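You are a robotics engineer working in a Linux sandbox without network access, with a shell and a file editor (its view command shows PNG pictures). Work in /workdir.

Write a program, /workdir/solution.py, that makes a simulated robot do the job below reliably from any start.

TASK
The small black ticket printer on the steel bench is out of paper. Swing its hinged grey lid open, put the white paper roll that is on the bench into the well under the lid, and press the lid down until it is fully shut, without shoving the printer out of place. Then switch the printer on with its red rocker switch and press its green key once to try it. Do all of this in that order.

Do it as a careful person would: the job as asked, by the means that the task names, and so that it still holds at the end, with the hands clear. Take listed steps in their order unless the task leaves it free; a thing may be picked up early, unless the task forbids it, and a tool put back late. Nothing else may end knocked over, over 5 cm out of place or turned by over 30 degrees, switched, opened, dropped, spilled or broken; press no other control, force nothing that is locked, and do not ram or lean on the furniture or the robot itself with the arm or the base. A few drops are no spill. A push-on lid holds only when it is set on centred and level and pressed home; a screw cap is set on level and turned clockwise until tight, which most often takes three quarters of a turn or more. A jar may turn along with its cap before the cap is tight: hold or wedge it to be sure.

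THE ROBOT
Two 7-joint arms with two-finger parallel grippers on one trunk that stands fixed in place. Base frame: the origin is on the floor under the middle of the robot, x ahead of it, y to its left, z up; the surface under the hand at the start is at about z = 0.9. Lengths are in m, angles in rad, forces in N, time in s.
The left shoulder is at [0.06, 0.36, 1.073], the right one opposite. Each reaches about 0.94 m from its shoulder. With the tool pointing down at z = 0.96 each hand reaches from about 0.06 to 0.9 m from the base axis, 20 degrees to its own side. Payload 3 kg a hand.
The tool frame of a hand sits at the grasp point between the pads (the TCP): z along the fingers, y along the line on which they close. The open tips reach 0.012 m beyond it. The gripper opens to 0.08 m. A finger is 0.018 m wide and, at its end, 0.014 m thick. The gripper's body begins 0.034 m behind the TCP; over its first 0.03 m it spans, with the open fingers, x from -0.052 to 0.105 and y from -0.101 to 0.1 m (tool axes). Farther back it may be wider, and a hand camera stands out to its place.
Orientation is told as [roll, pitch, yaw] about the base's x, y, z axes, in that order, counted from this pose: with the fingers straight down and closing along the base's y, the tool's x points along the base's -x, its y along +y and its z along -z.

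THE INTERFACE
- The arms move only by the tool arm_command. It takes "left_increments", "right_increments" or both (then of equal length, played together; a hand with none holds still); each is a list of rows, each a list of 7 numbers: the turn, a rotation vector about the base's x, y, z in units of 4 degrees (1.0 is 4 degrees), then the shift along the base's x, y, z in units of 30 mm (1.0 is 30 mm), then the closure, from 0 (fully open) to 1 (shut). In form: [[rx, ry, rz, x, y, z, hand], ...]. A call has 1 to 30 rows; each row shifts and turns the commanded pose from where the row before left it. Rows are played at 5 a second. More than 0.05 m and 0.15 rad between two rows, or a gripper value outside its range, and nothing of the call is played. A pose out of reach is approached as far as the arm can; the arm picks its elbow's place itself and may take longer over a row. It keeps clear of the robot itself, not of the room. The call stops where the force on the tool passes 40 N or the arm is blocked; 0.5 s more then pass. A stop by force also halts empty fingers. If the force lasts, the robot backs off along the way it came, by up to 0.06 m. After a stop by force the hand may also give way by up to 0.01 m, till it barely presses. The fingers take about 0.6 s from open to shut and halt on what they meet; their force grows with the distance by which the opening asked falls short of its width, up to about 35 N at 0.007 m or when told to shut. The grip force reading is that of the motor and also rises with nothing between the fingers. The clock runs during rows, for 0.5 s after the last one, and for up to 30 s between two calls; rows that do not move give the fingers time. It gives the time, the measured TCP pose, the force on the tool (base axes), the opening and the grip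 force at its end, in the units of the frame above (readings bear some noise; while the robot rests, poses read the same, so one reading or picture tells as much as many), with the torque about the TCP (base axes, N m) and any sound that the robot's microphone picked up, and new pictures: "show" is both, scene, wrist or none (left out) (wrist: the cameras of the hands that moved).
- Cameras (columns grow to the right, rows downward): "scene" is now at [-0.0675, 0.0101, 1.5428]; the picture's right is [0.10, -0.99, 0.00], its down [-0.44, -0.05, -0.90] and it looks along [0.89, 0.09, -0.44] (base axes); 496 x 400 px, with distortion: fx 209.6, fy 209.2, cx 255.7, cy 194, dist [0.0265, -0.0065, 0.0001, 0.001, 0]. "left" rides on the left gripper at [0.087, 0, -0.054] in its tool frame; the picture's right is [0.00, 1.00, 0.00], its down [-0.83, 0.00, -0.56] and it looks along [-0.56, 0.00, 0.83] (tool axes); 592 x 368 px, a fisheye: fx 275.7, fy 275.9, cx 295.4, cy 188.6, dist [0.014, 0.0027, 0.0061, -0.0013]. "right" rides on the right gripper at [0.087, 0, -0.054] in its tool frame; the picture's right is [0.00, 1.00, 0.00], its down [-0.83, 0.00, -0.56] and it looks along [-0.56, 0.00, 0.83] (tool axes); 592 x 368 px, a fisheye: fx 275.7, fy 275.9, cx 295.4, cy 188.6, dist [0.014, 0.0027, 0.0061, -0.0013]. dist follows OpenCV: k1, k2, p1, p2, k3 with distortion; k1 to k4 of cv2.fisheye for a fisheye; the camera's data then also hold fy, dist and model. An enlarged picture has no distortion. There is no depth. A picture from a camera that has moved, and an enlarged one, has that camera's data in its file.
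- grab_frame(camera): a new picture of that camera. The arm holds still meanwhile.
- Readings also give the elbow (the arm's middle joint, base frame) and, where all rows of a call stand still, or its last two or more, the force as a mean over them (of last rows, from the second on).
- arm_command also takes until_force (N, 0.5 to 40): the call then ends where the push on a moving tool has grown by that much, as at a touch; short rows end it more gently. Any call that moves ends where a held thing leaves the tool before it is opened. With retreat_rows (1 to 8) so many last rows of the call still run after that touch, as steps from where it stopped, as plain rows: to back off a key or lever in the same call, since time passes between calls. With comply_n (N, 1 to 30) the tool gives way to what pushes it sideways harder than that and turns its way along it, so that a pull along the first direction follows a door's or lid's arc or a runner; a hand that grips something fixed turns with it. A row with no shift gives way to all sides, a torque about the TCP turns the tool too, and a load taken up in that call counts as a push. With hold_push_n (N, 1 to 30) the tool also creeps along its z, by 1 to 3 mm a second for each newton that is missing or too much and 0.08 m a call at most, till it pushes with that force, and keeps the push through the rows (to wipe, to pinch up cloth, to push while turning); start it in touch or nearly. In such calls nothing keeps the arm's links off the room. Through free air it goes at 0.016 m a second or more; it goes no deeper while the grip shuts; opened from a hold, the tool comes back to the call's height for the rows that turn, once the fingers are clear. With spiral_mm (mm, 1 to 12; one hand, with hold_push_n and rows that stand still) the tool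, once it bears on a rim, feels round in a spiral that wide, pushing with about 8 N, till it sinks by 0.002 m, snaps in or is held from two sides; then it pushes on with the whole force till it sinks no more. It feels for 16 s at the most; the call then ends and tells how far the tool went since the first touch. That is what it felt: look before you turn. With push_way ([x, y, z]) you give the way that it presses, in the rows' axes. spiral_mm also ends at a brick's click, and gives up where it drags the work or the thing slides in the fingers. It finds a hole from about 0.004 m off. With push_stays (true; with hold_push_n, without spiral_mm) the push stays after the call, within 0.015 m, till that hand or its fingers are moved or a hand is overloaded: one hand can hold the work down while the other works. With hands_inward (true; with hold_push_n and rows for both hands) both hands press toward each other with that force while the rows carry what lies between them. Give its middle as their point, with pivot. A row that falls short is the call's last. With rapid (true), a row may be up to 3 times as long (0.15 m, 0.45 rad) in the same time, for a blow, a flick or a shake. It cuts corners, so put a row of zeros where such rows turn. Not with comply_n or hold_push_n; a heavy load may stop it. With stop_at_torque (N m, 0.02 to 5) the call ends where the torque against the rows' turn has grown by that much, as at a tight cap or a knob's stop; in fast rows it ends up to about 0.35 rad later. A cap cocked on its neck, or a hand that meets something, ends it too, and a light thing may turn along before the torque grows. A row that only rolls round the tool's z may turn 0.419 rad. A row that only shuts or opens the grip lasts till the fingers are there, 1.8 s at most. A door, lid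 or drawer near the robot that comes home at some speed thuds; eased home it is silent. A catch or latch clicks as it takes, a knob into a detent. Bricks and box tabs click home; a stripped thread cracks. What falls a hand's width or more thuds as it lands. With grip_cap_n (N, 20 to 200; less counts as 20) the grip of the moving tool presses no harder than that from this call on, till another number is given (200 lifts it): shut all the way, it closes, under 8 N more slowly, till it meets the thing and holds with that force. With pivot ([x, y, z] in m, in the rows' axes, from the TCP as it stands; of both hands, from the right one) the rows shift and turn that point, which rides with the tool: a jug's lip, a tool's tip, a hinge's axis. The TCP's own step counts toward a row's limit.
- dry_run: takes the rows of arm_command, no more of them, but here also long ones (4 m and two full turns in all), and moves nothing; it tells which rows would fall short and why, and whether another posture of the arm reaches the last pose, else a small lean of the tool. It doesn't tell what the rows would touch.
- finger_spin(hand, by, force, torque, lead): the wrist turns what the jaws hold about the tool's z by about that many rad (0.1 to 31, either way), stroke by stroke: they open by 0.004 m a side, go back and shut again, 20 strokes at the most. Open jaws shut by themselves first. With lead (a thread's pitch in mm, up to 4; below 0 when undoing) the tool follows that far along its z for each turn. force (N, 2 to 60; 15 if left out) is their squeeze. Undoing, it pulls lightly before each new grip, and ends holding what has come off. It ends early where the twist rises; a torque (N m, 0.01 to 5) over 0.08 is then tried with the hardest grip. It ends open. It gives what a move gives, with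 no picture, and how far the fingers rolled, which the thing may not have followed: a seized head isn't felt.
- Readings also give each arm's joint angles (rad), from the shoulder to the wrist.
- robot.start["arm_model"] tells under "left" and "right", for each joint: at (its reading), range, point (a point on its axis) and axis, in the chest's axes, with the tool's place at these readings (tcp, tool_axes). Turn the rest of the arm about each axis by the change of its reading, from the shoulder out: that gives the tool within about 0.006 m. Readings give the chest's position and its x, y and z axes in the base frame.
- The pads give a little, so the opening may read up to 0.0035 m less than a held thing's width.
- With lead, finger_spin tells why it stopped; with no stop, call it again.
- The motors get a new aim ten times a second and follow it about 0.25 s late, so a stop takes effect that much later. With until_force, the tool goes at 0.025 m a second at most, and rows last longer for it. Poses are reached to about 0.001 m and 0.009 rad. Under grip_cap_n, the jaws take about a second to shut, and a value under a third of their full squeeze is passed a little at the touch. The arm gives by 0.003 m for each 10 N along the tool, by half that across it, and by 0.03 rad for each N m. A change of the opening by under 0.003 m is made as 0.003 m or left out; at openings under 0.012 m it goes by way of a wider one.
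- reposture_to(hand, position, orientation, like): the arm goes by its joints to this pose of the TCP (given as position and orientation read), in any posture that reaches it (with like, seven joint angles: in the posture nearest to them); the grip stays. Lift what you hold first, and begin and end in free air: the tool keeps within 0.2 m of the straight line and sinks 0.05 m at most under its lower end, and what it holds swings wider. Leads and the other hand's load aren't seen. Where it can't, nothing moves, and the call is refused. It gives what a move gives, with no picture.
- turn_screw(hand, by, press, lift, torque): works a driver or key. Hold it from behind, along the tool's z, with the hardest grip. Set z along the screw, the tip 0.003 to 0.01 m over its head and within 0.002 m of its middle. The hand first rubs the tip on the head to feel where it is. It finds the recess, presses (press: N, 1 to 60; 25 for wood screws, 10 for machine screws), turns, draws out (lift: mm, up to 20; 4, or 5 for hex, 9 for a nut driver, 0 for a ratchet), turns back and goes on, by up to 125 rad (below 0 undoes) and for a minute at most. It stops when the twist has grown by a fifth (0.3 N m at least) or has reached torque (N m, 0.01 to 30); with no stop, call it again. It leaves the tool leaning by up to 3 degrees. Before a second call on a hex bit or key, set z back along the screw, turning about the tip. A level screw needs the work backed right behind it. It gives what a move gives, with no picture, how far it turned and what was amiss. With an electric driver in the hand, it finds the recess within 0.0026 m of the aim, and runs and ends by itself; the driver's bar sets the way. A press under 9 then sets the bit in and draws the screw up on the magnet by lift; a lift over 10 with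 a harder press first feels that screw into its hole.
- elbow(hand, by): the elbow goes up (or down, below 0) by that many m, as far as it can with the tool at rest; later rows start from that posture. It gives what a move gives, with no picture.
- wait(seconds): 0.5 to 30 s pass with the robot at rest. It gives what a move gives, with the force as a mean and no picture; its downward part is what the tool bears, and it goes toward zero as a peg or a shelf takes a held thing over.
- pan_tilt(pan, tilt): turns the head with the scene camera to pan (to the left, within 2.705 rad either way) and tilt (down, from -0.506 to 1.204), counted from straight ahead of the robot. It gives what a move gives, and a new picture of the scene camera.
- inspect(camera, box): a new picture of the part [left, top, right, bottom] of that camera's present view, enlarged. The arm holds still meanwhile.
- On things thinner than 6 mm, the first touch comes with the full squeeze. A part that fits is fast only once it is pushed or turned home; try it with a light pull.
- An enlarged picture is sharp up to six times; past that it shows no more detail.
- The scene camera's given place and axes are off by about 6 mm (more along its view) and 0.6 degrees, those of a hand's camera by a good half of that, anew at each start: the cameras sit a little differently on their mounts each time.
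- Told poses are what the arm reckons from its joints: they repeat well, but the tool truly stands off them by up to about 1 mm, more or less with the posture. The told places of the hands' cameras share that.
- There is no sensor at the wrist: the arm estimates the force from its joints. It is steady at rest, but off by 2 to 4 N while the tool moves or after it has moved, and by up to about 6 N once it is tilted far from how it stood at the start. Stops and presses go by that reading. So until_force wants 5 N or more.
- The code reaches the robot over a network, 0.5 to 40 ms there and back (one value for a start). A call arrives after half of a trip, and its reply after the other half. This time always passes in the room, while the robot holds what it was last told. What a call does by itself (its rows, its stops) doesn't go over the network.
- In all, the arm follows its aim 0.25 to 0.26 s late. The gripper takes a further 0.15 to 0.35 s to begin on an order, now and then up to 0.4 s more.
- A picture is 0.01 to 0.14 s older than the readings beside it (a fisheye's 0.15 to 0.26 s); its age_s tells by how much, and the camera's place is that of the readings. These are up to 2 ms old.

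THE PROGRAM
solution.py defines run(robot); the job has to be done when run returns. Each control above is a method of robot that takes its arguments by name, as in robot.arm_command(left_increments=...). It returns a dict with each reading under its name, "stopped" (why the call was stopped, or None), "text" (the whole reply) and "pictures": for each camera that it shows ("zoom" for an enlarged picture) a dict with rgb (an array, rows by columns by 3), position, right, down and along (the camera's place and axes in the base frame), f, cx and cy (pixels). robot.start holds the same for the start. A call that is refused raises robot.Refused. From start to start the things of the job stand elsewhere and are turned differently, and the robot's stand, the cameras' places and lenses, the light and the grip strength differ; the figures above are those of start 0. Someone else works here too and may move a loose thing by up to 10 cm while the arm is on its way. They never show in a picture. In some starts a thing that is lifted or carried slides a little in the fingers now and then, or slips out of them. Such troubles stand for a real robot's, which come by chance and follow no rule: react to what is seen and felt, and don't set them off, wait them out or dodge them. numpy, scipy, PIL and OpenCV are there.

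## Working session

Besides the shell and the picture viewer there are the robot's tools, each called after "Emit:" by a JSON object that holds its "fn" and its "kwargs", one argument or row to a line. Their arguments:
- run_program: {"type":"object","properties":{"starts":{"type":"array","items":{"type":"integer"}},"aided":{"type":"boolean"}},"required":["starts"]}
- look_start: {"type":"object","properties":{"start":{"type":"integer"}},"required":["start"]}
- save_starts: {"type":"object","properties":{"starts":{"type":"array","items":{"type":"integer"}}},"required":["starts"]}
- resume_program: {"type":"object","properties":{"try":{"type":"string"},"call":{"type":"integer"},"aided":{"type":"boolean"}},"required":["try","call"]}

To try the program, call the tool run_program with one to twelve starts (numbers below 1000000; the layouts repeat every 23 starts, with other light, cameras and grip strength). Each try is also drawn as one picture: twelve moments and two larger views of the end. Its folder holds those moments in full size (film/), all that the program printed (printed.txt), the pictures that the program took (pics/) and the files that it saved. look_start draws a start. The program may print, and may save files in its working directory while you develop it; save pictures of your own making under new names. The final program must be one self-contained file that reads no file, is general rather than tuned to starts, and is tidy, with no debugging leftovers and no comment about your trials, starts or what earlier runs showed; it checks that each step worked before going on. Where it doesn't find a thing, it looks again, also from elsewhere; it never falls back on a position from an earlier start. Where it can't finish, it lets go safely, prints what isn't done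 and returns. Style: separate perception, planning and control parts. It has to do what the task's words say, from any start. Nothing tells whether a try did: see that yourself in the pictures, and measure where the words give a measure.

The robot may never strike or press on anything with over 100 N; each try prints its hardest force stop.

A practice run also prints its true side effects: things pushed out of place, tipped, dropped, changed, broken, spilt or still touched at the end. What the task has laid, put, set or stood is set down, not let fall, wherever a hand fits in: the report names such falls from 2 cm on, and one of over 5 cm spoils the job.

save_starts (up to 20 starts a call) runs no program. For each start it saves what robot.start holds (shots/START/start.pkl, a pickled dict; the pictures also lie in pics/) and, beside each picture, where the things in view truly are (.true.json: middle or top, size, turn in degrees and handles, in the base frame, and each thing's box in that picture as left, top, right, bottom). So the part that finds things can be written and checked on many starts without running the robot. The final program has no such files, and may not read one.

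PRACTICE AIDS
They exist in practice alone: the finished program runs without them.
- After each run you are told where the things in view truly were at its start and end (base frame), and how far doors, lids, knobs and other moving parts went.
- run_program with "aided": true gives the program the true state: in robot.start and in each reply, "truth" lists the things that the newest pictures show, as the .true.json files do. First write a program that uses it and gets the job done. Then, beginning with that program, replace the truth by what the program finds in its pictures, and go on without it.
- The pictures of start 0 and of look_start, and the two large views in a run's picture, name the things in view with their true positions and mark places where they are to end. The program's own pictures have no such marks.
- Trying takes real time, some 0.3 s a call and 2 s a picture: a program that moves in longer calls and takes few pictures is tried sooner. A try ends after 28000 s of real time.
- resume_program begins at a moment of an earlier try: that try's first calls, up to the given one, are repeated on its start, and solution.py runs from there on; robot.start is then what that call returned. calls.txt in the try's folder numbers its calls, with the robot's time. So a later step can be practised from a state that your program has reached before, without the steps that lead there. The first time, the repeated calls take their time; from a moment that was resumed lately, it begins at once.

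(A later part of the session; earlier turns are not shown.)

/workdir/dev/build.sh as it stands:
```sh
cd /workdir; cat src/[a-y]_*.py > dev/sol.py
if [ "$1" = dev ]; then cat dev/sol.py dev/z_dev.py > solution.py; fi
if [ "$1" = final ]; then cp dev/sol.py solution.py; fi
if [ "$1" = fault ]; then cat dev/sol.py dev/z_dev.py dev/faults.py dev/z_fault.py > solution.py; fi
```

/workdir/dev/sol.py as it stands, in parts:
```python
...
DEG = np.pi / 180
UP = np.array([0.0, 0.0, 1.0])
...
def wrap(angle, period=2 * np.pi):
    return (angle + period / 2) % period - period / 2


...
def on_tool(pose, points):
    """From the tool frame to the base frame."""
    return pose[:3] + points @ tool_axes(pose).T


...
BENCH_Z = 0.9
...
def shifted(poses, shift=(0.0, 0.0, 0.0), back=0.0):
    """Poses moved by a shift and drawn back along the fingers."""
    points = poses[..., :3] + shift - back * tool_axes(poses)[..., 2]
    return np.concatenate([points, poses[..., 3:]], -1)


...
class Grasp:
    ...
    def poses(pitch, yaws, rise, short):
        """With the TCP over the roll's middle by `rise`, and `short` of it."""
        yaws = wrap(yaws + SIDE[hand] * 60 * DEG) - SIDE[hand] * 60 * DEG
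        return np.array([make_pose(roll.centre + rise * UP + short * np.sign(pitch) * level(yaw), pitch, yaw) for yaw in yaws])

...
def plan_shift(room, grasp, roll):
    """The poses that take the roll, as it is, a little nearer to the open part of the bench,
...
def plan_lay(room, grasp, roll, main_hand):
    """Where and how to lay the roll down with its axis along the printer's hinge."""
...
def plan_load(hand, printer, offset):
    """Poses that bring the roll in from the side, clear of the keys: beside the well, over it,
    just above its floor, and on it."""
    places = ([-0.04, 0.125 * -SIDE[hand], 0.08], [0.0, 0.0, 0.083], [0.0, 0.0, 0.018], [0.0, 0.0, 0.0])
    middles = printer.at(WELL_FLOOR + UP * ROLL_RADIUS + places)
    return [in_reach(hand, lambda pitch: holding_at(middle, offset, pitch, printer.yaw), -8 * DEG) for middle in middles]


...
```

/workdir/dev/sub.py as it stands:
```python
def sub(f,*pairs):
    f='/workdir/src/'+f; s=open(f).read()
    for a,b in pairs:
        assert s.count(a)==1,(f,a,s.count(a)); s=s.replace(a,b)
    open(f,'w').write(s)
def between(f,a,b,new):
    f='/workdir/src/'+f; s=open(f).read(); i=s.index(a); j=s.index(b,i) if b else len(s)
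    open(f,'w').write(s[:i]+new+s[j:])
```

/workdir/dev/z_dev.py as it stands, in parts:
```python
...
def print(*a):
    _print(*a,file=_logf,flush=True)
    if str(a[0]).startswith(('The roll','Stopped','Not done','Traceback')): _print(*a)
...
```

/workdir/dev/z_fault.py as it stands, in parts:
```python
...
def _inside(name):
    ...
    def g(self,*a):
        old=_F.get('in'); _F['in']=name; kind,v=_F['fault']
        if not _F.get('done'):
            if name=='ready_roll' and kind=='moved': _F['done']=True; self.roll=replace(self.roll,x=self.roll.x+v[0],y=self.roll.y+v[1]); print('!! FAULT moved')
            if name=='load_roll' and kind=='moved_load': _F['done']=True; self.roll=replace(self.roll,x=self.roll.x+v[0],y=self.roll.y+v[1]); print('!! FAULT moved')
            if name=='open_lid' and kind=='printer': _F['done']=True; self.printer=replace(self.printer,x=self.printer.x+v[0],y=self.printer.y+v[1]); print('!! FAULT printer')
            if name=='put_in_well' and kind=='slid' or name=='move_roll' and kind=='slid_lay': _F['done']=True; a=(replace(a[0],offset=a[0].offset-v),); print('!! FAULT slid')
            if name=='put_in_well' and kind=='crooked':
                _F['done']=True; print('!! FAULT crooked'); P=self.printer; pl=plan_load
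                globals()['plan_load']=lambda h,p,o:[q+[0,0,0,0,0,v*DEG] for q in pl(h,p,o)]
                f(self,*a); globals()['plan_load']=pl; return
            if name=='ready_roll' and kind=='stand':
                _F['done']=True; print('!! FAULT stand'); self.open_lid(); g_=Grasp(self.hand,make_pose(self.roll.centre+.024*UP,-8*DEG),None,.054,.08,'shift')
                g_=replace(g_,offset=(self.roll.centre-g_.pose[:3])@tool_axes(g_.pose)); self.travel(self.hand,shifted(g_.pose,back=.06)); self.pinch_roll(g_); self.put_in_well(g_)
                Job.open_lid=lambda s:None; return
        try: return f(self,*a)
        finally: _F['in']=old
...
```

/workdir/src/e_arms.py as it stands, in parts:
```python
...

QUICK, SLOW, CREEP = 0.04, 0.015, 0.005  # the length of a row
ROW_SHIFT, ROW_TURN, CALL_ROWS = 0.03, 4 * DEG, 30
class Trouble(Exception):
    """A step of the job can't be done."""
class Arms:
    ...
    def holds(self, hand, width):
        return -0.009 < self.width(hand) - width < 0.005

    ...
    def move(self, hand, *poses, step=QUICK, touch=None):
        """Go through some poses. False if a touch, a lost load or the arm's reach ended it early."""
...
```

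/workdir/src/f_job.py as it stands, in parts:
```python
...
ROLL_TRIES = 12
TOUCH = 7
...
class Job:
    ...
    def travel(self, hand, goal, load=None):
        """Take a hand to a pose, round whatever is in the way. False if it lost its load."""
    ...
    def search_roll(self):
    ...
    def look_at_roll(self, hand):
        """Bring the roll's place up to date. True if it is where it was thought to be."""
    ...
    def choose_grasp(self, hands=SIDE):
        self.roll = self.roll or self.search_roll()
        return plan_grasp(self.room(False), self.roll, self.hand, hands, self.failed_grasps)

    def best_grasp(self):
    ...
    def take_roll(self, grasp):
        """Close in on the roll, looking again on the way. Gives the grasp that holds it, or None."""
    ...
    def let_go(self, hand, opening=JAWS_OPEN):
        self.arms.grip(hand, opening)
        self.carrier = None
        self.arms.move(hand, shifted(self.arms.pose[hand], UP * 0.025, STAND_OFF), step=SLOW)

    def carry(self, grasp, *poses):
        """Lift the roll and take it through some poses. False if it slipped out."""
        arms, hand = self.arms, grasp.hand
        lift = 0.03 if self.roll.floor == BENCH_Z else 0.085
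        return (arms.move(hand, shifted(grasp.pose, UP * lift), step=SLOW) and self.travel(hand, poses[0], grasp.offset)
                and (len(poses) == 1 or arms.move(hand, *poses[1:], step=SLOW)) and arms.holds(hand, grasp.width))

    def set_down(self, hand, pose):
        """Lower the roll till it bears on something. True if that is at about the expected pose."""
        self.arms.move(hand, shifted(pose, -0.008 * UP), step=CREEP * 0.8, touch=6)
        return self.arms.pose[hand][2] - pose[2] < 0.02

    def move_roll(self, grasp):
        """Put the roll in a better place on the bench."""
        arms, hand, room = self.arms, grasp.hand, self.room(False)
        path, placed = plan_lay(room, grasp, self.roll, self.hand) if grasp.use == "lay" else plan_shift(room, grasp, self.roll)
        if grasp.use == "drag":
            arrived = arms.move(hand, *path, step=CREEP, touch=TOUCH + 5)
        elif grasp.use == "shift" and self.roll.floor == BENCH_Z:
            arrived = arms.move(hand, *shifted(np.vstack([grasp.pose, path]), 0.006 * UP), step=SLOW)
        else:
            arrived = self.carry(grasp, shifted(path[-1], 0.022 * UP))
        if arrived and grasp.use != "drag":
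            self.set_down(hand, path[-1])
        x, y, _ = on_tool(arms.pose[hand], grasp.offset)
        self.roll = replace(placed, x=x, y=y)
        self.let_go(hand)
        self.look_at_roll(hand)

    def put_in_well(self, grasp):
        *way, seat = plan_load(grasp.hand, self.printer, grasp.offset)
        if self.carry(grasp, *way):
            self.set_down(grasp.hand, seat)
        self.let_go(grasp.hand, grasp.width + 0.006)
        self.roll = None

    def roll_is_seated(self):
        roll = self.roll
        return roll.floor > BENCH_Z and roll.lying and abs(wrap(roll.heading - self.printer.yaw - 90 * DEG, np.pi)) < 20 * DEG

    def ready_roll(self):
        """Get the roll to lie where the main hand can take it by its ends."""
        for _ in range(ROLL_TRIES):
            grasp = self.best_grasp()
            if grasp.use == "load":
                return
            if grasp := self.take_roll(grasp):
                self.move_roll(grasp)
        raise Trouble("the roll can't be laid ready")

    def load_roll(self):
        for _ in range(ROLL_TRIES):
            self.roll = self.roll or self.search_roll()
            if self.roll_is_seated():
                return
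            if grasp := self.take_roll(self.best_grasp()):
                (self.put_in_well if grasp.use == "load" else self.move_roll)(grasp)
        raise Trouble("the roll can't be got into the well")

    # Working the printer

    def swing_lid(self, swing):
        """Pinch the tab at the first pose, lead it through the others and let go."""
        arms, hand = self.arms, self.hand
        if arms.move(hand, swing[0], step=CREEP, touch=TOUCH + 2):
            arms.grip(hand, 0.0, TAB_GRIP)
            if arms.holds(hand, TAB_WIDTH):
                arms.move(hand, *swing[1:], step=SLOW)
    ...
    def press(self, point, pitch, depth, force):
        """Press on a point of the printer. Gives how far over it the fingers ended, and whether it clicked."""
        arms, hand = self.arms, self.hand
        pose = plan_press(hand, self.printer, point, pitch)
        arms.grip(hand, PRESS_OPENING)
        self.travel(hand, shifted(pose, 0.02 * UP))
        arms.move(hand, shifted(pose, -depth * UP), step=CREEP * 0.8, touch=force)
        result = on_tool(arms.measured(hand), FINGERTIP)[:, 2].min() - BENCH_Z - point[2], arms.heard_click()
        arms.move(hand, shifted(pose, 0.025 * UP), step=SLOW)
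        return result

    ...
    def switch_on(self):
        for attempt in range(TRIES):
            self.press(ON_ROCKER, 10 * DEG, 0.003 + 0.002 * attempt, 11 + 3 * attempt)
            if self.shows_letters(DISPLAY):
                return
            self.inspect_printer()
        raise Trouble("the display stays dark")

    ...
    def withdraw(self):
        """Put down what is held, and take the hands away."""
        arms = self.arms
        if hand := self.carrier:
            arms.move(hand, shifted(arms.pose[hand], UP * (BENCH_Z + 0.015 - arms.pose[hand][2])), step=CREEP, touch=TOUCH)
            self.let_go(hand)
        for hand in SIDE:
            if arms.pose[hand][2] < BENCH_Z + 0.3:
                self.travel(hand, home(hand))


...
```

```bash
cd /workdir && python - <<'E'
import sys; sys.path.insert(0,'dev')
from sub import sub, between
sub('e_arms.py',("QUICK, SLOW, CREEP = 0.04, 0.015, 0.005  # the length of a row","QUICK, SLOW, CREEP, EASE = 0.04, 0.015, 0.005, 0.0013  # the length of a row"))
between('f_job.py','    def carry(self','    def ready_roll(','''    def carry(self, grasp, *poses):
        """Lift the roll and take it through some poses. False if it slipped out or was held up."""
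        arms, hand = self.arms, grasp.hand
        lift = 0.03 if self.roll.floor == BENCH_Z else 0.085
        return (arms.move(hand, shifted(grasp.pose, UP * lift), step=SLOW) and self.travel(hand, poses[0], grasp.offset)
                and (len(poses) == 1 or arms.move(hand, *poses[1:], step=SLOW)))

    def still_holds(self, grasp):
        if not self.arms.holds(grasp.hand, grasp.width):
            print("The roll slipped out of the fingers.")
            return False
        return True

    def set_down(self, hand):
        """Lower what is held till it bears on something."""
        pose = self.arms.pose[hand]
        self.arms.move(hand, shifted(pose, UP * (BENCH_Z + 0.018 - pose[2])), step=CREEP * 0.8, touch=TOUCH - 1)

    def move_roll(self, grasp):
        """Put the roll in a better place on the bench."""
        arms, hand, room = self.arms, grasp.hand, self.room(False)
        path, placed = plan_lay(room, grasp, self.roll, self.hand) if grasp.use == "lay" else plan_shift(room, grasp, self.roll)
        if grasp.use == "drag":
            arms.move(hand, *path, step=CREEP, touch=TOUCH + 5)
        elif grasp.use == "shift" and self.roll.floor == BENCH_Z:
            arms.move(hand, *shifted(np.vstack([grasp.pose, path]), 0.006 * UP), step=SLOW)
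        else:
            self.carry(grasp, shifted(path[-1], 0.022 * UP))
        if grasp.use != "drag" and self.still_holds(grasp):
            self.set_down(hand)
        x, y, _ = on_tool(arms.pose[hand], grasp.offset)
        self.roll = replace(placed, x=x, y=y)
        self.let_go(hand)
        self.look_at_roll(hand)

    def put_in_well(self, grasp):
        """True if the roll was set down on the well's floor. If its way is barred, it goes back on the bench."""
        arms, hand = self.arms, grasp.hand
        beside, *way, seat = plan_load(hand, self.printer, grasp.offset)
        arrived = self.carry(grasp, *([beside] if self.roll.floor == BENCH_Z else []), *way)
        if held := self.still_holds(grasp):
            if not arrived:
                self.move_roll(replace(grasp, pose=arms.pose[hand], use="lay"))
                return False
            self.set_down(hand)
        seated = held and arms.pose[hand][2] - seat[2] < 0.015
        self.let_go(hand, grasp.width + 0.006)
        self.roll = None
        return seated

    def roll_lies_in_well(self):
        roll = self.roll
        return roll.floor > BENCH_Z and roll.lying and abs(wrap(roll.heading - self.printer.yaw - 90 * DEG, np.pi)) < 20 * DEG

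''')
between('f_job.py','    def load_roll(','    # Working the printer','''    def load_roll(self):
        """Put the roll into the well. If it slips in by itself, it is taken up and seated by hand."""
        seated = False
        for _ in range(ROLL_TRIES):
            self.roll = self.roll or self.search_roll()
            if self.roll_lies_in_well() and (seated or not self.choose_grasp()):
                return
            if grasp := self.take_roll(self.best_grasp()):
                seated = self.put_in_well(grasp) if grasp.use == "load" else self.move_roll(grasp)
        raise Trouble("the roll can't be got into the well")

''')
sub('f_job.py',
("""        arms.move(hand, shifted(pose, -depth * UP), step=CREEP * 0.8, touch=force)
""","""        if arms.move(hand, shifted(pose, 0.005 * UP), step=CREEP, touch=force):
            arms.move(hand, shifted(pose, -depth * UP), step=EASE, touch=force)
"""),
("0.003 + 0.002 * attempt, 11 + 3 * attempt","0.002 + 0.002 * attempt, 9 + 3 * attempt"),
("""            arms.move(hand, shifted(arms.pose[hand], UP * (BENCH_Z + 0.015 - arms.pose[hand][2])), step=CREEP, touch=TOUCH)
""","""            self.set_down(hand)
"""))
E
cat > dev/faults.py <<'E'
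_FAULTS={4:('slip_over',.01),1:('slip_over',.03),11:('slip_over',.05),6:('slip_lay',-10),
 16:('moved',(.08,-.06)),18:('slid',(.008,0,.006)),21:('printer',(-.06,.05)),13:('moved_load',(-.07,.07)),10:('slid_lay',(0.01,0,0.0)),12:('moved',(-.09,-.03))}
E
sed -i "s/f(self,\*a); globals()\['plan_load'\]=pl; return/r=f(self,*a); globals()['plan_load']=pl; return r/" dev/z_fault.py
bash dev/build.sh fault; python -c "import solution" && rm -f log.txt; cat dev/t_break.py
```

```text
import sys,time,pickle; sys.path.insert(0,'/workdir/dev')
from truth import *; from sol import *
np.set_printoptions(suppress=True,linewidth=220,precision=3)
W=pickle.load(open('/workdir/dev/worlds.pkl','rb'))
def P(p): return '(%.3f %.3f %.3f|%.0f %.0f %.0f)'%(*p[:3],*p[3:]/DEG)
def breakdown(room,hand,pose,opening=JAWS_OPEN):
    poses=pose[None]; axes=tool_axes(poses)
    fingers=np.vstack([on_finger(np.vstack([FINGERTIP,FINGER_ROOT]),opening,s) for s in(-1,1)])
    sp,roll,bend,twist=arm_shape(hand,poses)
    T=lambda t:poses[0,:3]+t@axes[0].T
    groups={'body':(T(GRIPPER_BODY),0),'fing':(T(fingers),0),'neck':(T(np.outer(NECK_SPHERES[:,0],UP)),NECK_SPHERES[:,1]),'arm':(sp[0],FOREARM_SPHERES[:,2])}
    out=[]
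    for n,(p,r) in groups.items():
        out.append(n+' '+','.join('%s%.0f'%(k,x*1e3) for k,(x,_) in zip('cpwb',room.gaps(p,r)) if x<.03))
    return ' | '.join(out)+' | wz %.3f s %.3f roll %.0f bend %.0f tw %.0f risk %.2f+%.2f'%(sp[0,0,2],stretch(hand,pose),roll[0]/DEG,bend[0]/DEG,twist[0]/DEG,room.collision_risk(hand,poses,opening)[0],awkwardness(hand,poses)[0])
def chain(i,p,r,b,verbose=True):
    room=Room(b,p); out=[]
    for k in range(5):
        t=time.time(); g=plan_grasp(room,r,'right')
        if g is None: out.append('NONE'); break
        out.append('%s%s'%(g.hand[0],g.use))
        if verbose: print(i,'roll %.3f %.3f'%(r.x,r.y),g.hand[0],g.use,P(g.pose),'%.3f'%g.opening,breakdown(room,g.hand,g.pose,g.opening),'t%.1f'%(time.time()-t))
        if g.use in('load','lay'): break
        path,r=plan_shift(room,g,r)
    return out
if __name__=='__main__':
  for i in map(int,sys.argv[1:]): chain(i,*W[i])
```

Emit:
{"fn": "run_program", "kwargs": {
  "starts": [4,1,11,6,16,18,21,13,10,12],
  "aided": true
}}

```text
start 4: the program ran to its end; ended at 167 s after 126 calls; force stops 0; side effects: roll was dropped, not set down; ticket paper roll was let fall 8 cm into its place; picture: runs/022_start4/film.png
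truly, at the start (base frame, m): printer lid middle [0.78, -0.16, 0.979], turned to -0.0 degrees (shut 0.0, open 100.0); ticket paper roll middle [0.726, 0.071, 0.93], turned -170.0 degrees; printer roll well top [0.785, -0.16, 0.911], turned -90.0 degrees; printer power switch middle [0.684, -0.125, 0.975], turned to 8.0 degrees (shut 8.0, open -8.0); green print key middle [0.684, -0.19, 0.974], slid to -0.0 (shut 0.0, open 0.004); measuring jug middle [0.57, 0.235, 0.972], turned -110.0 degrees; ticket printer middle [0.747, -0.16, 0.937], turned -90.0 degrees
truly, at the end (base frame, m): printer lid middle [0.781, -0.16, 0.979], turned to -0.0 degrees (shut 0.0, open 100.0); ticket paper roll middle [0.787, -0.158, 0.938], turned 179.0 degrees; printer power switch middle [0.685, -0.124, 0.975], turned to -8.0 degrees (shut 8.0, open -8.0); green print key middle [0.684, -0.189, 0.974], slid to -0.0 (shut 0.0, open 0.004); measuring jug middle [0.57, 0.235, 0.972], turned -110.0 degrees; pine disinfectant bottle middle [0.695, 0.39, 0.934], turned 74.0 degrees; microfibre cloth middle [0.342, 0.513, 0.903], its own corners [[0.231, 0.628, 0.903], [0.226, 0.41, 0.904], [0.446, 0.403, 0.903], [0.451, 0.621, 0.904]], 100% lying open; pine disinfectant bottle middle [0.709, 0.461, 0.934], turned -106.0 degrees
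truly, parts that move: printer lid turns from 0 (shut) to 100 (open) degrees: -0 at the start, -0 to 97.4 on the way, -0 at the end; printer power switch turns from 8 (shut) to -8 (open) degrees: 8 at the start, -8 to 8 on the way, -8 at the end; green print key slides from 0 (shut) to 4 (open) mm: -0 at the start, -0 to 4 on the way, -0 at the end; price checker switch turns from 8 (shut) to -8 (open) degrees: -8 at the start, -8 to -8 on the way, -8 at the end
The roll slipped out of the fingers.
The roll is loaded, the printer is on, and it has printed a ticket.

start 1: the program ran to its end; ended at 218 s after 158 calls; force stops 0; side effects: roll was dropped, not set down; ticket paper roll was let fall 8 cm into its place; picture: runs/022_start1/film.png
truly, at the start (base frame, m): printer lid middle [0.78, -0.11, 0.979], turned to -0.0 degrees (shut 0.0, open 100.0); ticket paper roll middle [0.858, 0.03, 0.93], turned -127.0 degrees; printer roll well top [0.785, -0.11, 0.911], turned -90.0 degrees; printer power switch middle [0.684, -0.075, 0.975], turned to 8.0 degrees (shut 8.0, open -8.0); green print key middle [0.684, -0.14, 0.974], slid to -0.0 (shut 0.0, open 0.004); measuring jug middle [0.57, 0.285, 0.972], turned -110.0 degrees
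truly, at the end (base frame, m): printer lid middle [0.782, -0.11, 0.979], turned to -0.0 degrees (shut 0.0, open 100.0); ticket paper roll middle [0.784, -0.111, 0.938], turned 0.0 degrees; printer power switch middle [0.685, -0.075, 0.975], turned to -8.0 degrees (shut 8.0, open -8.0); green print key middle [0.685, -0.14, 0.974], slid to -0.0 (shut 0.0, open 0.004); measuring jug middle [0.57, 0.285, 0.972], turned -110.0 degrees; pine disinfectant bottle middle [0.695, 0.44, 0.934], turned 74.0 degrees
truly, parts that move: printer lid turns from 0 (shut) to 100 (open) degrees: -0 at the start, -0 to 98.2 on the way, -0 at the end; printer power switch turns from 8 (shut) to -8 (open) degrees: 8 at the start, -8 to 8 on the way, -8 at the end; green print key slides from 0 (shut) to 4 (open) mm: -0 at the start, -0 to 4 on the way, -0 at the end; price checker switch turns from 8 (shut) to -8 (open) degrees: -8 at the start, -8 to -8 on the way, -8 at the end
The roll slipped out of the fingers.
The roll is loaded, the printer is on, and it has printed a ticket.

start 11: the program ran to its end; ended at 250 s after 163 calls; force stops 0; side effects: roll was dropped, not set down; ticket paper roll was let fall 7 cm into its place; picture: runs/022_start11/film.png
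truly, at the start (base frame, m): printer lid middle [0.78, -0.11, 0.979], turned to -0.0 degrees (shut 0.0, open 100.0); ticket paper roll middle [0.858, 0.011, 0.93], turned 42.0 degrees; printer power switch middle [0.684, -0.075, 0.975], turned to 8.0 degrees (shut 8.0, open -8.0); green print key middle [0.684, -0.14, 0.974], slid to -0.0 (shut 0.0, open 0.004); measuring jug middle [0.57, 0.285, 0.972], turned -110.0 degrees; ticket printer middle [0.747, -0.11, 0.937], turned -90.0 degrees
truly, at the end (base frame, m): printer lid middle [0.86, -0.109, 1.041], turned to 97.1 degrees (shut 0.0, open 100.0); ticket paper roll middle [0.769, -0.12, 0.941], turned -165.0 degrees; printer power switch middle [0.684, -0.075, 0.975], turned to 8.0 degrees (shut 8.0, open -8.0); green print key middle [0.685, -0.14, 0.974], slid to -0.0 (shut 0.0, open 0.004); measuring jug middle [0.57, 0.285, 0.972], turned -110.0 degrees; pine disinfectant bottle middle [0.695, 0.44, 0.934], turned 74.0 degrees
truly, parts that move: printer lid turns from 0 (shut) to 100 (open) degrees: -0 at the start, -0 to 97.1 on the way, 97.1 at the end; printer power switch turns from 8 (shut) to -8 (open) degrees: 8 at the start, 8 to 8 on the way, 8 at the end; green print key slides from 0 (shut) to 4 (open) mm: -0 at the start, -0 to -0 on the way, -0 at the end; price checker switch turns from 8 (shut) to -8 (open) degrees: -8 at the start, -8 to -8 on the way, -8 at the end
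The roll slipped out of the fingers.
Stopped, as the roll can't be got into the well. Not done: put the roll into the well, shut the lid, switch the printer on, print a ticket.

start 6: the program ran to its end; ended at 168 s after 123 calls; force stops 0; side effects: none; picture: runs/022_start6/film.png
truly, at the start (base frame, m): printer lid middle [0.78, -0.11, 0.979], turned to -0.0 degrees (shut 0.0, open 100.0); ticket paper roll middle [0.882, 0.065, 0.93], turned -31.0 degrees; printer power switch middle [0.684, -0.075, 0.975], turned to 8.0 degrees (shut 8.0, open -8.0); green print key middle [0.684, -0.14, 0.974], slid to -0.0 (shut 0.0, open 0.004); measuring jug middle [0.57, 0.285, 0.972], turned -110.0 degrees; price checker switch middle [0.947, 0.255, 1.12], turned to -8.0 degrees (shut 8.0, open -8.0); pine disinfectant bottle middle [0.695, 0.44, 0.934], turned 74.0 degrees; ticket printer middle [0.747, -0.11, 0.937], turned -90.0 degrees
truly, at the end (base frame, m): printer lid middle [0.781, -0.109, 0.979], turned to -0.0 degrees (shut 0.0, open 100.0); ticket paper roll middle [0.79, -0.109, 0.938], turned 0.0 degrees; printer power switch middle [0.685, -0.075, 0.975], turned to -8.0 degrees (shut 8.0, open -8.0); green print key middle [0.685, -0.14, 0.974], slid to -0.0 (shut 0.0, open 0.004); measuring jug middle [0.57, 0.285, 0.972], turned -110.0 degrees; pine disinfectant bottle middle [0.695, 0.44, 0.934], turned 74.0 degrees
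truly, parts that move: printer lid turns from 0 (shut) to 100 (open) degrees: -0 at the start, -0 to 97.2 on the way, -0 at the end; printer power switch turns from 8 (shut) to -8 (open) degrees: 8 at the start, -8 to 8 on the way, -8 at the end; green print key slides from 0 (shut) to 4 (open) mm: -0 at the start, -0 to 4 on the way, -0 at the end; price checker switch turns from 8 (shut) to -8 (open) degrees: -8 at the start, -8 to -8 on the way, -8 at the end
The roll slipped out of the fingers.
The roll is loaded, the printer is on, and it has printed a ticket.

start 16: the program ran to its end; ended at 160 s after 116 calls; force stops 0; side effects: none; picture: runs/022_start16/film.png
truly, at the start (base frame, m): printer lid middle [0.78, -0.11, 0.979], turned to -0.0 degrees (shut 0.0, open 100.0); ticket paper roll middle [0.654, 0.09, 0.93], turned 102.0 degrees; printer power switch middle [0.684, -0.075, 0.975], turned to 8.0 degrees (shut 8.0, open -8.0); green print key middle [0.684, -0.14, 0.974], slid to -0.0 (shut 0.0, open 0.004); measuring jug middle [0.57, 0.285, 0.972], turned -110.0 degrees; pine disinfectant bottle middle [0.695, 0.439, 0.934], turned 74.0 degrees; price checker switch middle [0.947, 0.255, 1.12], turned to -8.0 degrees (shut 8.0, open -8.0); cream cap middle [0.778, 0.416, 0.934], turned 74.0 degrees; cream cap middle [0.882, 0.46, 1.079], turned -116.0 degrees; pine disinfectant bottle middle [0.709, 0.511, 0.934], turned -106.0 degrees; ticket printer middle [0.747, -0.11, 0.937], turned -90.0 degrees
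truly, at the end (base frame, m): printer lid middle [0.782, -0.111, 0.979], turned to -0.0 degrees (shut 0.0, open 100.0); ticket paper roll middle [0.793, -0.111, 0.938], turned -1.0 degrees; printer power switch middle [0.686, -0.075, 0.975], turned to -8.0 degrees (shut 8.0, open -8.0); green print key middle [0.685, -0.14, 0.974], slid to -0.0 (shut 0.0, open 0.004); measuring jug middle [0.57, 0.285, 0.972], turned -110.0 degrees; pine disinfectant bottle middle [0.695, 0.439, 0.934], turned 74.0 degrees
truly, parts that move: printer lid turns from 0 (shut) to 100 (open) degrees: -0 at the start, -0 to 97.9 on the way, -0 at the end; printer power switch turns from 8 (shut) to -8 (open) degrees: 8 at the start, -8 to 8 on the way, -8 at the end; green print key slides from 0 (shut) to 4 (open) mm: -0 at the start, -0 to 4 on the way, -0 at the end; price checker switch turns from 8 (shut) to -8 (open) degrees: -8 at the start, -8 to -8 on the way, -8 at the end
The roll is loaded, the printer is on, and it has printed a ticket.

start 18: the program ran to its end; ended at 146 s after 104 calls; force stops 0; side effects: none; picture: runs/022_start18/film.png
truly, at the start (base frame, m): printer lid middle [0.78, -0.16, 0.979], turned to -0.0 degrees (shut 0.0, open 100.0); ticket paper roll middle [0.703, 0.048, 0.93], turned 167.0 degrees; printer power switch middle [0.684, -0.125, 0.975], turned to 8.0 degrees (shut 8.0, open -8.0); green print key middle [0.684, -0.19, 0.974], slid to -0.0 (shut 0.0, open 0.004); measuring jug middle [0.57, 0.235, 0.972], turned -110.0 degrees; ticket printer middle [0.747, -0.16, 0.937], turned -90.0 degrees
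truly, at the end (base frame, m): printer lid middle [0.782, -0.162, 0.979], turned to -0.0 degrees (shut 0.0, open 100.0); ticket paper roll middle [0.78, -0.163, 0.938], turned -1.0 degrees; printer power switch middle [0.686, -0.125, 0.975], turned to -8.0 degrees (shut 8.0, open -8.0); green print key middle [0.685, -0.19, 0.974], slid to -0.0 (shut 0.0, open 0.004); measuring jug middle [0.57, 0.235, 0.972], turned -110.0 degrees; pine disinfectant bottle middle [0.695, 0.389, 0.934], turned 74.0 degrees; microfibre cloth middle [0.342, 0.513, 0.903], its own corners [[0.232, 0.627, 0.903], [0.226, 0.41, 0.904], [0.446, 0.403, 0.903], [0.451, 0.621, 0.904]], 100% lying open; pine disinfectant bottle middle [0.709, 0.461, 0.934], turned -106.0 degrees
truly, parts that move: printer lid turns from 0 (shut) to 100 (open) degrees: -0 at the start, -0 to 97.6 on the way, -0 at the end; printer power switch turns from 8 (shut) to -8 (open) degrees: 8 at the start, -8 to 8 on the way, -8 at the end; green print key slides from 0 (shut) to 4 (open) mm: -0 at the start, -0 to 4 on the way, -0 at the end; price checker switch turns from 8 (shut) to -8 (open) degrees: -8 at the start, -8 to -8 on the way, -8 at the end
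The roll is loaded, the printer is on, and it has printed a ticket.

start 21: the program ran to its end; ended at 146 s after 107 calls; force stops 0; side effects: none; picture: runs/022_start21/film.png
truly, at the start (base frame, m): printer lid middle [0.78, -0.11, 0.979], turned to -0.0 degrees (shut 0.0, open 100.0); ticket paper roll middle [0.728, 0.104, 0.93], turned 164.0 degrees; printer power switch middle [0.684, -0.075, 0.975], turned to 8.0 degrees (shut 8.0, open -8.0); green print key middle [0.684, -0.14, 0.974], slid to -0.0 (shut 0.0, open 0.004); measuring jug middle [0.57, 0.285, 0.972], turned -110.0 degrees
truly, at the end (base frame, m): printer lid middle [0.781, -0.11, 0.979], turned to -0.0 degrees (shut 0.0, open 100.0); ticket paper roll middle [0.79, -0.111, 0.938], turned 0.0 degrees; printer power switch middle [0.685, -0.076, 0.975], turned to -8.0 degrees (shut 8.0, open -8.0); green print key middle [0.685, -0.141, 0.974], slid to -0.0 (shut 0.0, open 0.004); measuring jug middle [0.57, 0.285, 0.972], turned -110.0 degrees; pine disinfectant bottle middle [0.695, 0.44, 0.934], turned 74.0 degrees
truly, parts that move: printer lid turns from 0 (shut) to 100 (open) degrees: -0 at the start, -0 to 98.3 on the way, -0 at the end; printer power switch turns from 8 (shut) to -8 (open) degrees: 8 at the start, -8 to 8 on the way, -8 at the end; green print key slides from 0 (shut) to 4 (open) mm: -0 at the start, -0 to 4 on the way, -0 at the end; price checker switch turns from 8 (shut) to -8 (open) degrees: -8 at the start, -8 to -8 on the way, -8 at the end
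The roll is loaded, the printer is on, and it has printed a ticket.

start 13: the program ran to its end; ended at 144 s after 107 calls; force stops 0; side effects: none; picture: runs/022_start13/film.png
truly, at the start (base frame, m): printer lid middle [0.78, -0.16, 0.979], turned to -0.0 degrees (shut 0.0, open 100.0); ticket paper roll middle [0.59, -0.096, 0.93], turned -167.0 degrees; printer power switch middle [0.684, -0.125, 0.975], turned to 8.0 degrees (shut 8.0, open -8.0); green print key middle [0.684, -0.19, 0.974], slid to -0.0 (shut 0.0, open 0.004); measuring jug middle [0.57, 0.235, 0.972], turned -110.0 degrees; ticket printer middle [0.747, -0.16, 0.937], turned -90.0 degrees; price checker switch middle [0.947, 0.205, 1.12], turned to -8.0 degrees (shut 8.0, open -8.0)
truly, at the end (base frame, m): printer lid middle [0.782, -0.161, 0.979], turned to -0.0 degrees (shut 0.0, open 100.0); ticket paper roll middle [0.784, -0.162, 0.938], turned 180.0 degrees; printer power switch middle [0.686, -0.125, 0.975], turned to -8.0 degrees (shut 8.0, open -8.0); green print key middle [0.686, -0.19, 0.974], slid to -0.0 (shut 0.0, open 0.004); measuring jug middle [0.57, 0.235, 0.972], turned -110.0 degrees; pine disinfectant bottle middle [0.695, 0.39, 0.934], turned 74.0 degrees; microfibre cloth middle [0.342, 0.513, 0.903], its own corners [[0.231, 0.628, 0.903], [0.226, 0.41, 0.904], [0.446, 0.403, 0.903], [0.451, 0.621, 0.904]], 100% lying open; pine disinfectant bottle middle [0.709, 0.461, 0.934], turned -106.0 degrees
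truly, parts that move: printer lid turns from 0 (shut) to 100 (open) degrees: -0 at the start, -0 to 97.6 on the way, -0 at the end; printer power switch turns from 8 (shut) to -8 (open) degrees: 8 at the start, -8 to 8 on the way, -8 at the end; green print key slides from 0 (shut) to 4 (open) mm: -0 at the start, -0 to 4 on the way, -0 at the end; price checker switch turns from 8 (shut) to -8 (open) degrees: -8 at the start, -8 to -8 on the way, -8 at the end
The roll is loaded, the printer is on, and it has printed a ticket.

start 10: the program ran to its end; ended at 144 s after 104 calls; force stops 0; side effects: none; picture: runs/022_start10/film.png
truly, at the start (base frame, m): printer lid middle [0.78, -0.16, 0.979], turned to -0.0 degrees (shut 0.0, open 100.0); ticket paper roll middle [0.54, -0.067, 0.93], turned -44.0 degrees; printer power switch middle [0.684, -0.125, 0.975], turned to 8.0 degrees (shut 8.0, open -8.0); green print key middle [0.684, -0.19, 0.974], slid to -0.0 (shut 0.0, open 0.004); measuring jug middle [0.57, 0.235, 0.972], turned -110.0 degrees; ticket printer middle [0.747, -0.16, 0.937], turned -90.0 degrees
truly, at the end (base frame, m): printer lid middle [0.782, -0.161, 0.979], turned to -0.0 degrees (shut 0.0, open 100.0); ticket paper roll middle [0.789, -0.162, 0.938], turned 179.0 degrees; printer power switch middle [0.686, -0.125, 0.975], turned to -8.0 degrees (shut 8.0, open -8.0); green print key middle [0.685, -0.19, 0.974], slid to -0.0 (shut 0.0, open 0.004); measuring jug middle [0.57, 0.235, 0.972], turned -110.0 degrees; pine disinfectant bottle middle [0.695, 0.389, 0.934], turned 74.0 degrees; microfibre cloth middle [0.342, 0.513, 0.903], its own corners [[0.232, 0.627, 0.903], [0.226, 0.41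, 0.904], [0.446, 0.403, 0.903], [0.451, 0.621, 0.904]], 100% lying open; pine disinfectant bottle middle [0.709, 0.461, 0.934], turned -106.0 degrees
truly, parts that move: printer lid turns from 0 (shut) to 100 (open) degrees: -0 at the start, -0 to 97.3 on the way, -0 at the end; printer power switch turns from 8 (shut) to -8 (open) degrees: 8 at the start, -8 to 8 on the way, -8 at the end; green print key slides from 0 (shut) to 4 (open) mm: -0 at the start, -0 to 4 on the way, -0 at the end; price checker switch turns from 8 (shut) to -8 (open) degrees: -8 at the start, -8 to -8 on the way, -8 at the end
The roll is loaded, the printer is on, and it has printed a ticket.

start 12: the program ran to its end; ended at 156 s after 111 calls; force stops 0; side effects: none; picture: runs/022_start12/film.png
truly, at the start (base frame, m): printer lid middle [0.78, -0.11, 0.979], turned to -0.0 degrees (shut 0.0, open 100.0); ticket paper roll middle [0.828, 0.21, 0.93], turned -26.0 degrees; printer power switch middle [0.684, -0.075, 0.975], turned to 8.0 degrees (shut 8.0, open -8.0); green print key middle [0.684, -0.14, 0.974], slid to -0.0 (shut 0.0, open 0.004); measuring jug middle [0.57, 0.285, 0.972], turned -110.0 degrees; ticket printer middle [0.747, -0.11, 0.937], turned -90.0 degrees
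truly, at the end (base frame, m): printer lid middle [0.781, -0.11, 0.979], turned to -0.0 degrees (shut 0.0, open 100.0); ticket paper roll middle [0.786, -0.109, 0.938], turned -1.0 degrees; printer power switch middle [0.685, -0.075, 0.975], turned to -8.0 degrees (shut 8.0, open -8.0); green print key middle [0.685, -0.14, 0.974], slid to -0.0 (shut 0.0, open 0.004); measuring jug middle [0.57, 0.285, 0.972], turned -110.0 degrees; pine disinfectant bottle middle [0.695, 0.439, 0.934], turned 74.0 degrees
truly, parts that move: printer lid turns from 0 (shut) to 100 (open) degrees: -0 at the start, -0 to 97.7 on the way, -0 at the end; printer power switch turns from 8 (shut) to -8 (open) degrees: 8 at the start, -8 to 8 on the way, -8 at the end; green print key slides from 0 (shut) to 4 (open) mm: -0 at the start, -0 to 4 on the way, -0 at the end; price checker switch turns from 8 (shut) to -8 (open) degrees: -8 at the start, -8 to -8 on the way, -8 at the end
The roll is loaded, the printer is on, and it has printed a ticket.
```

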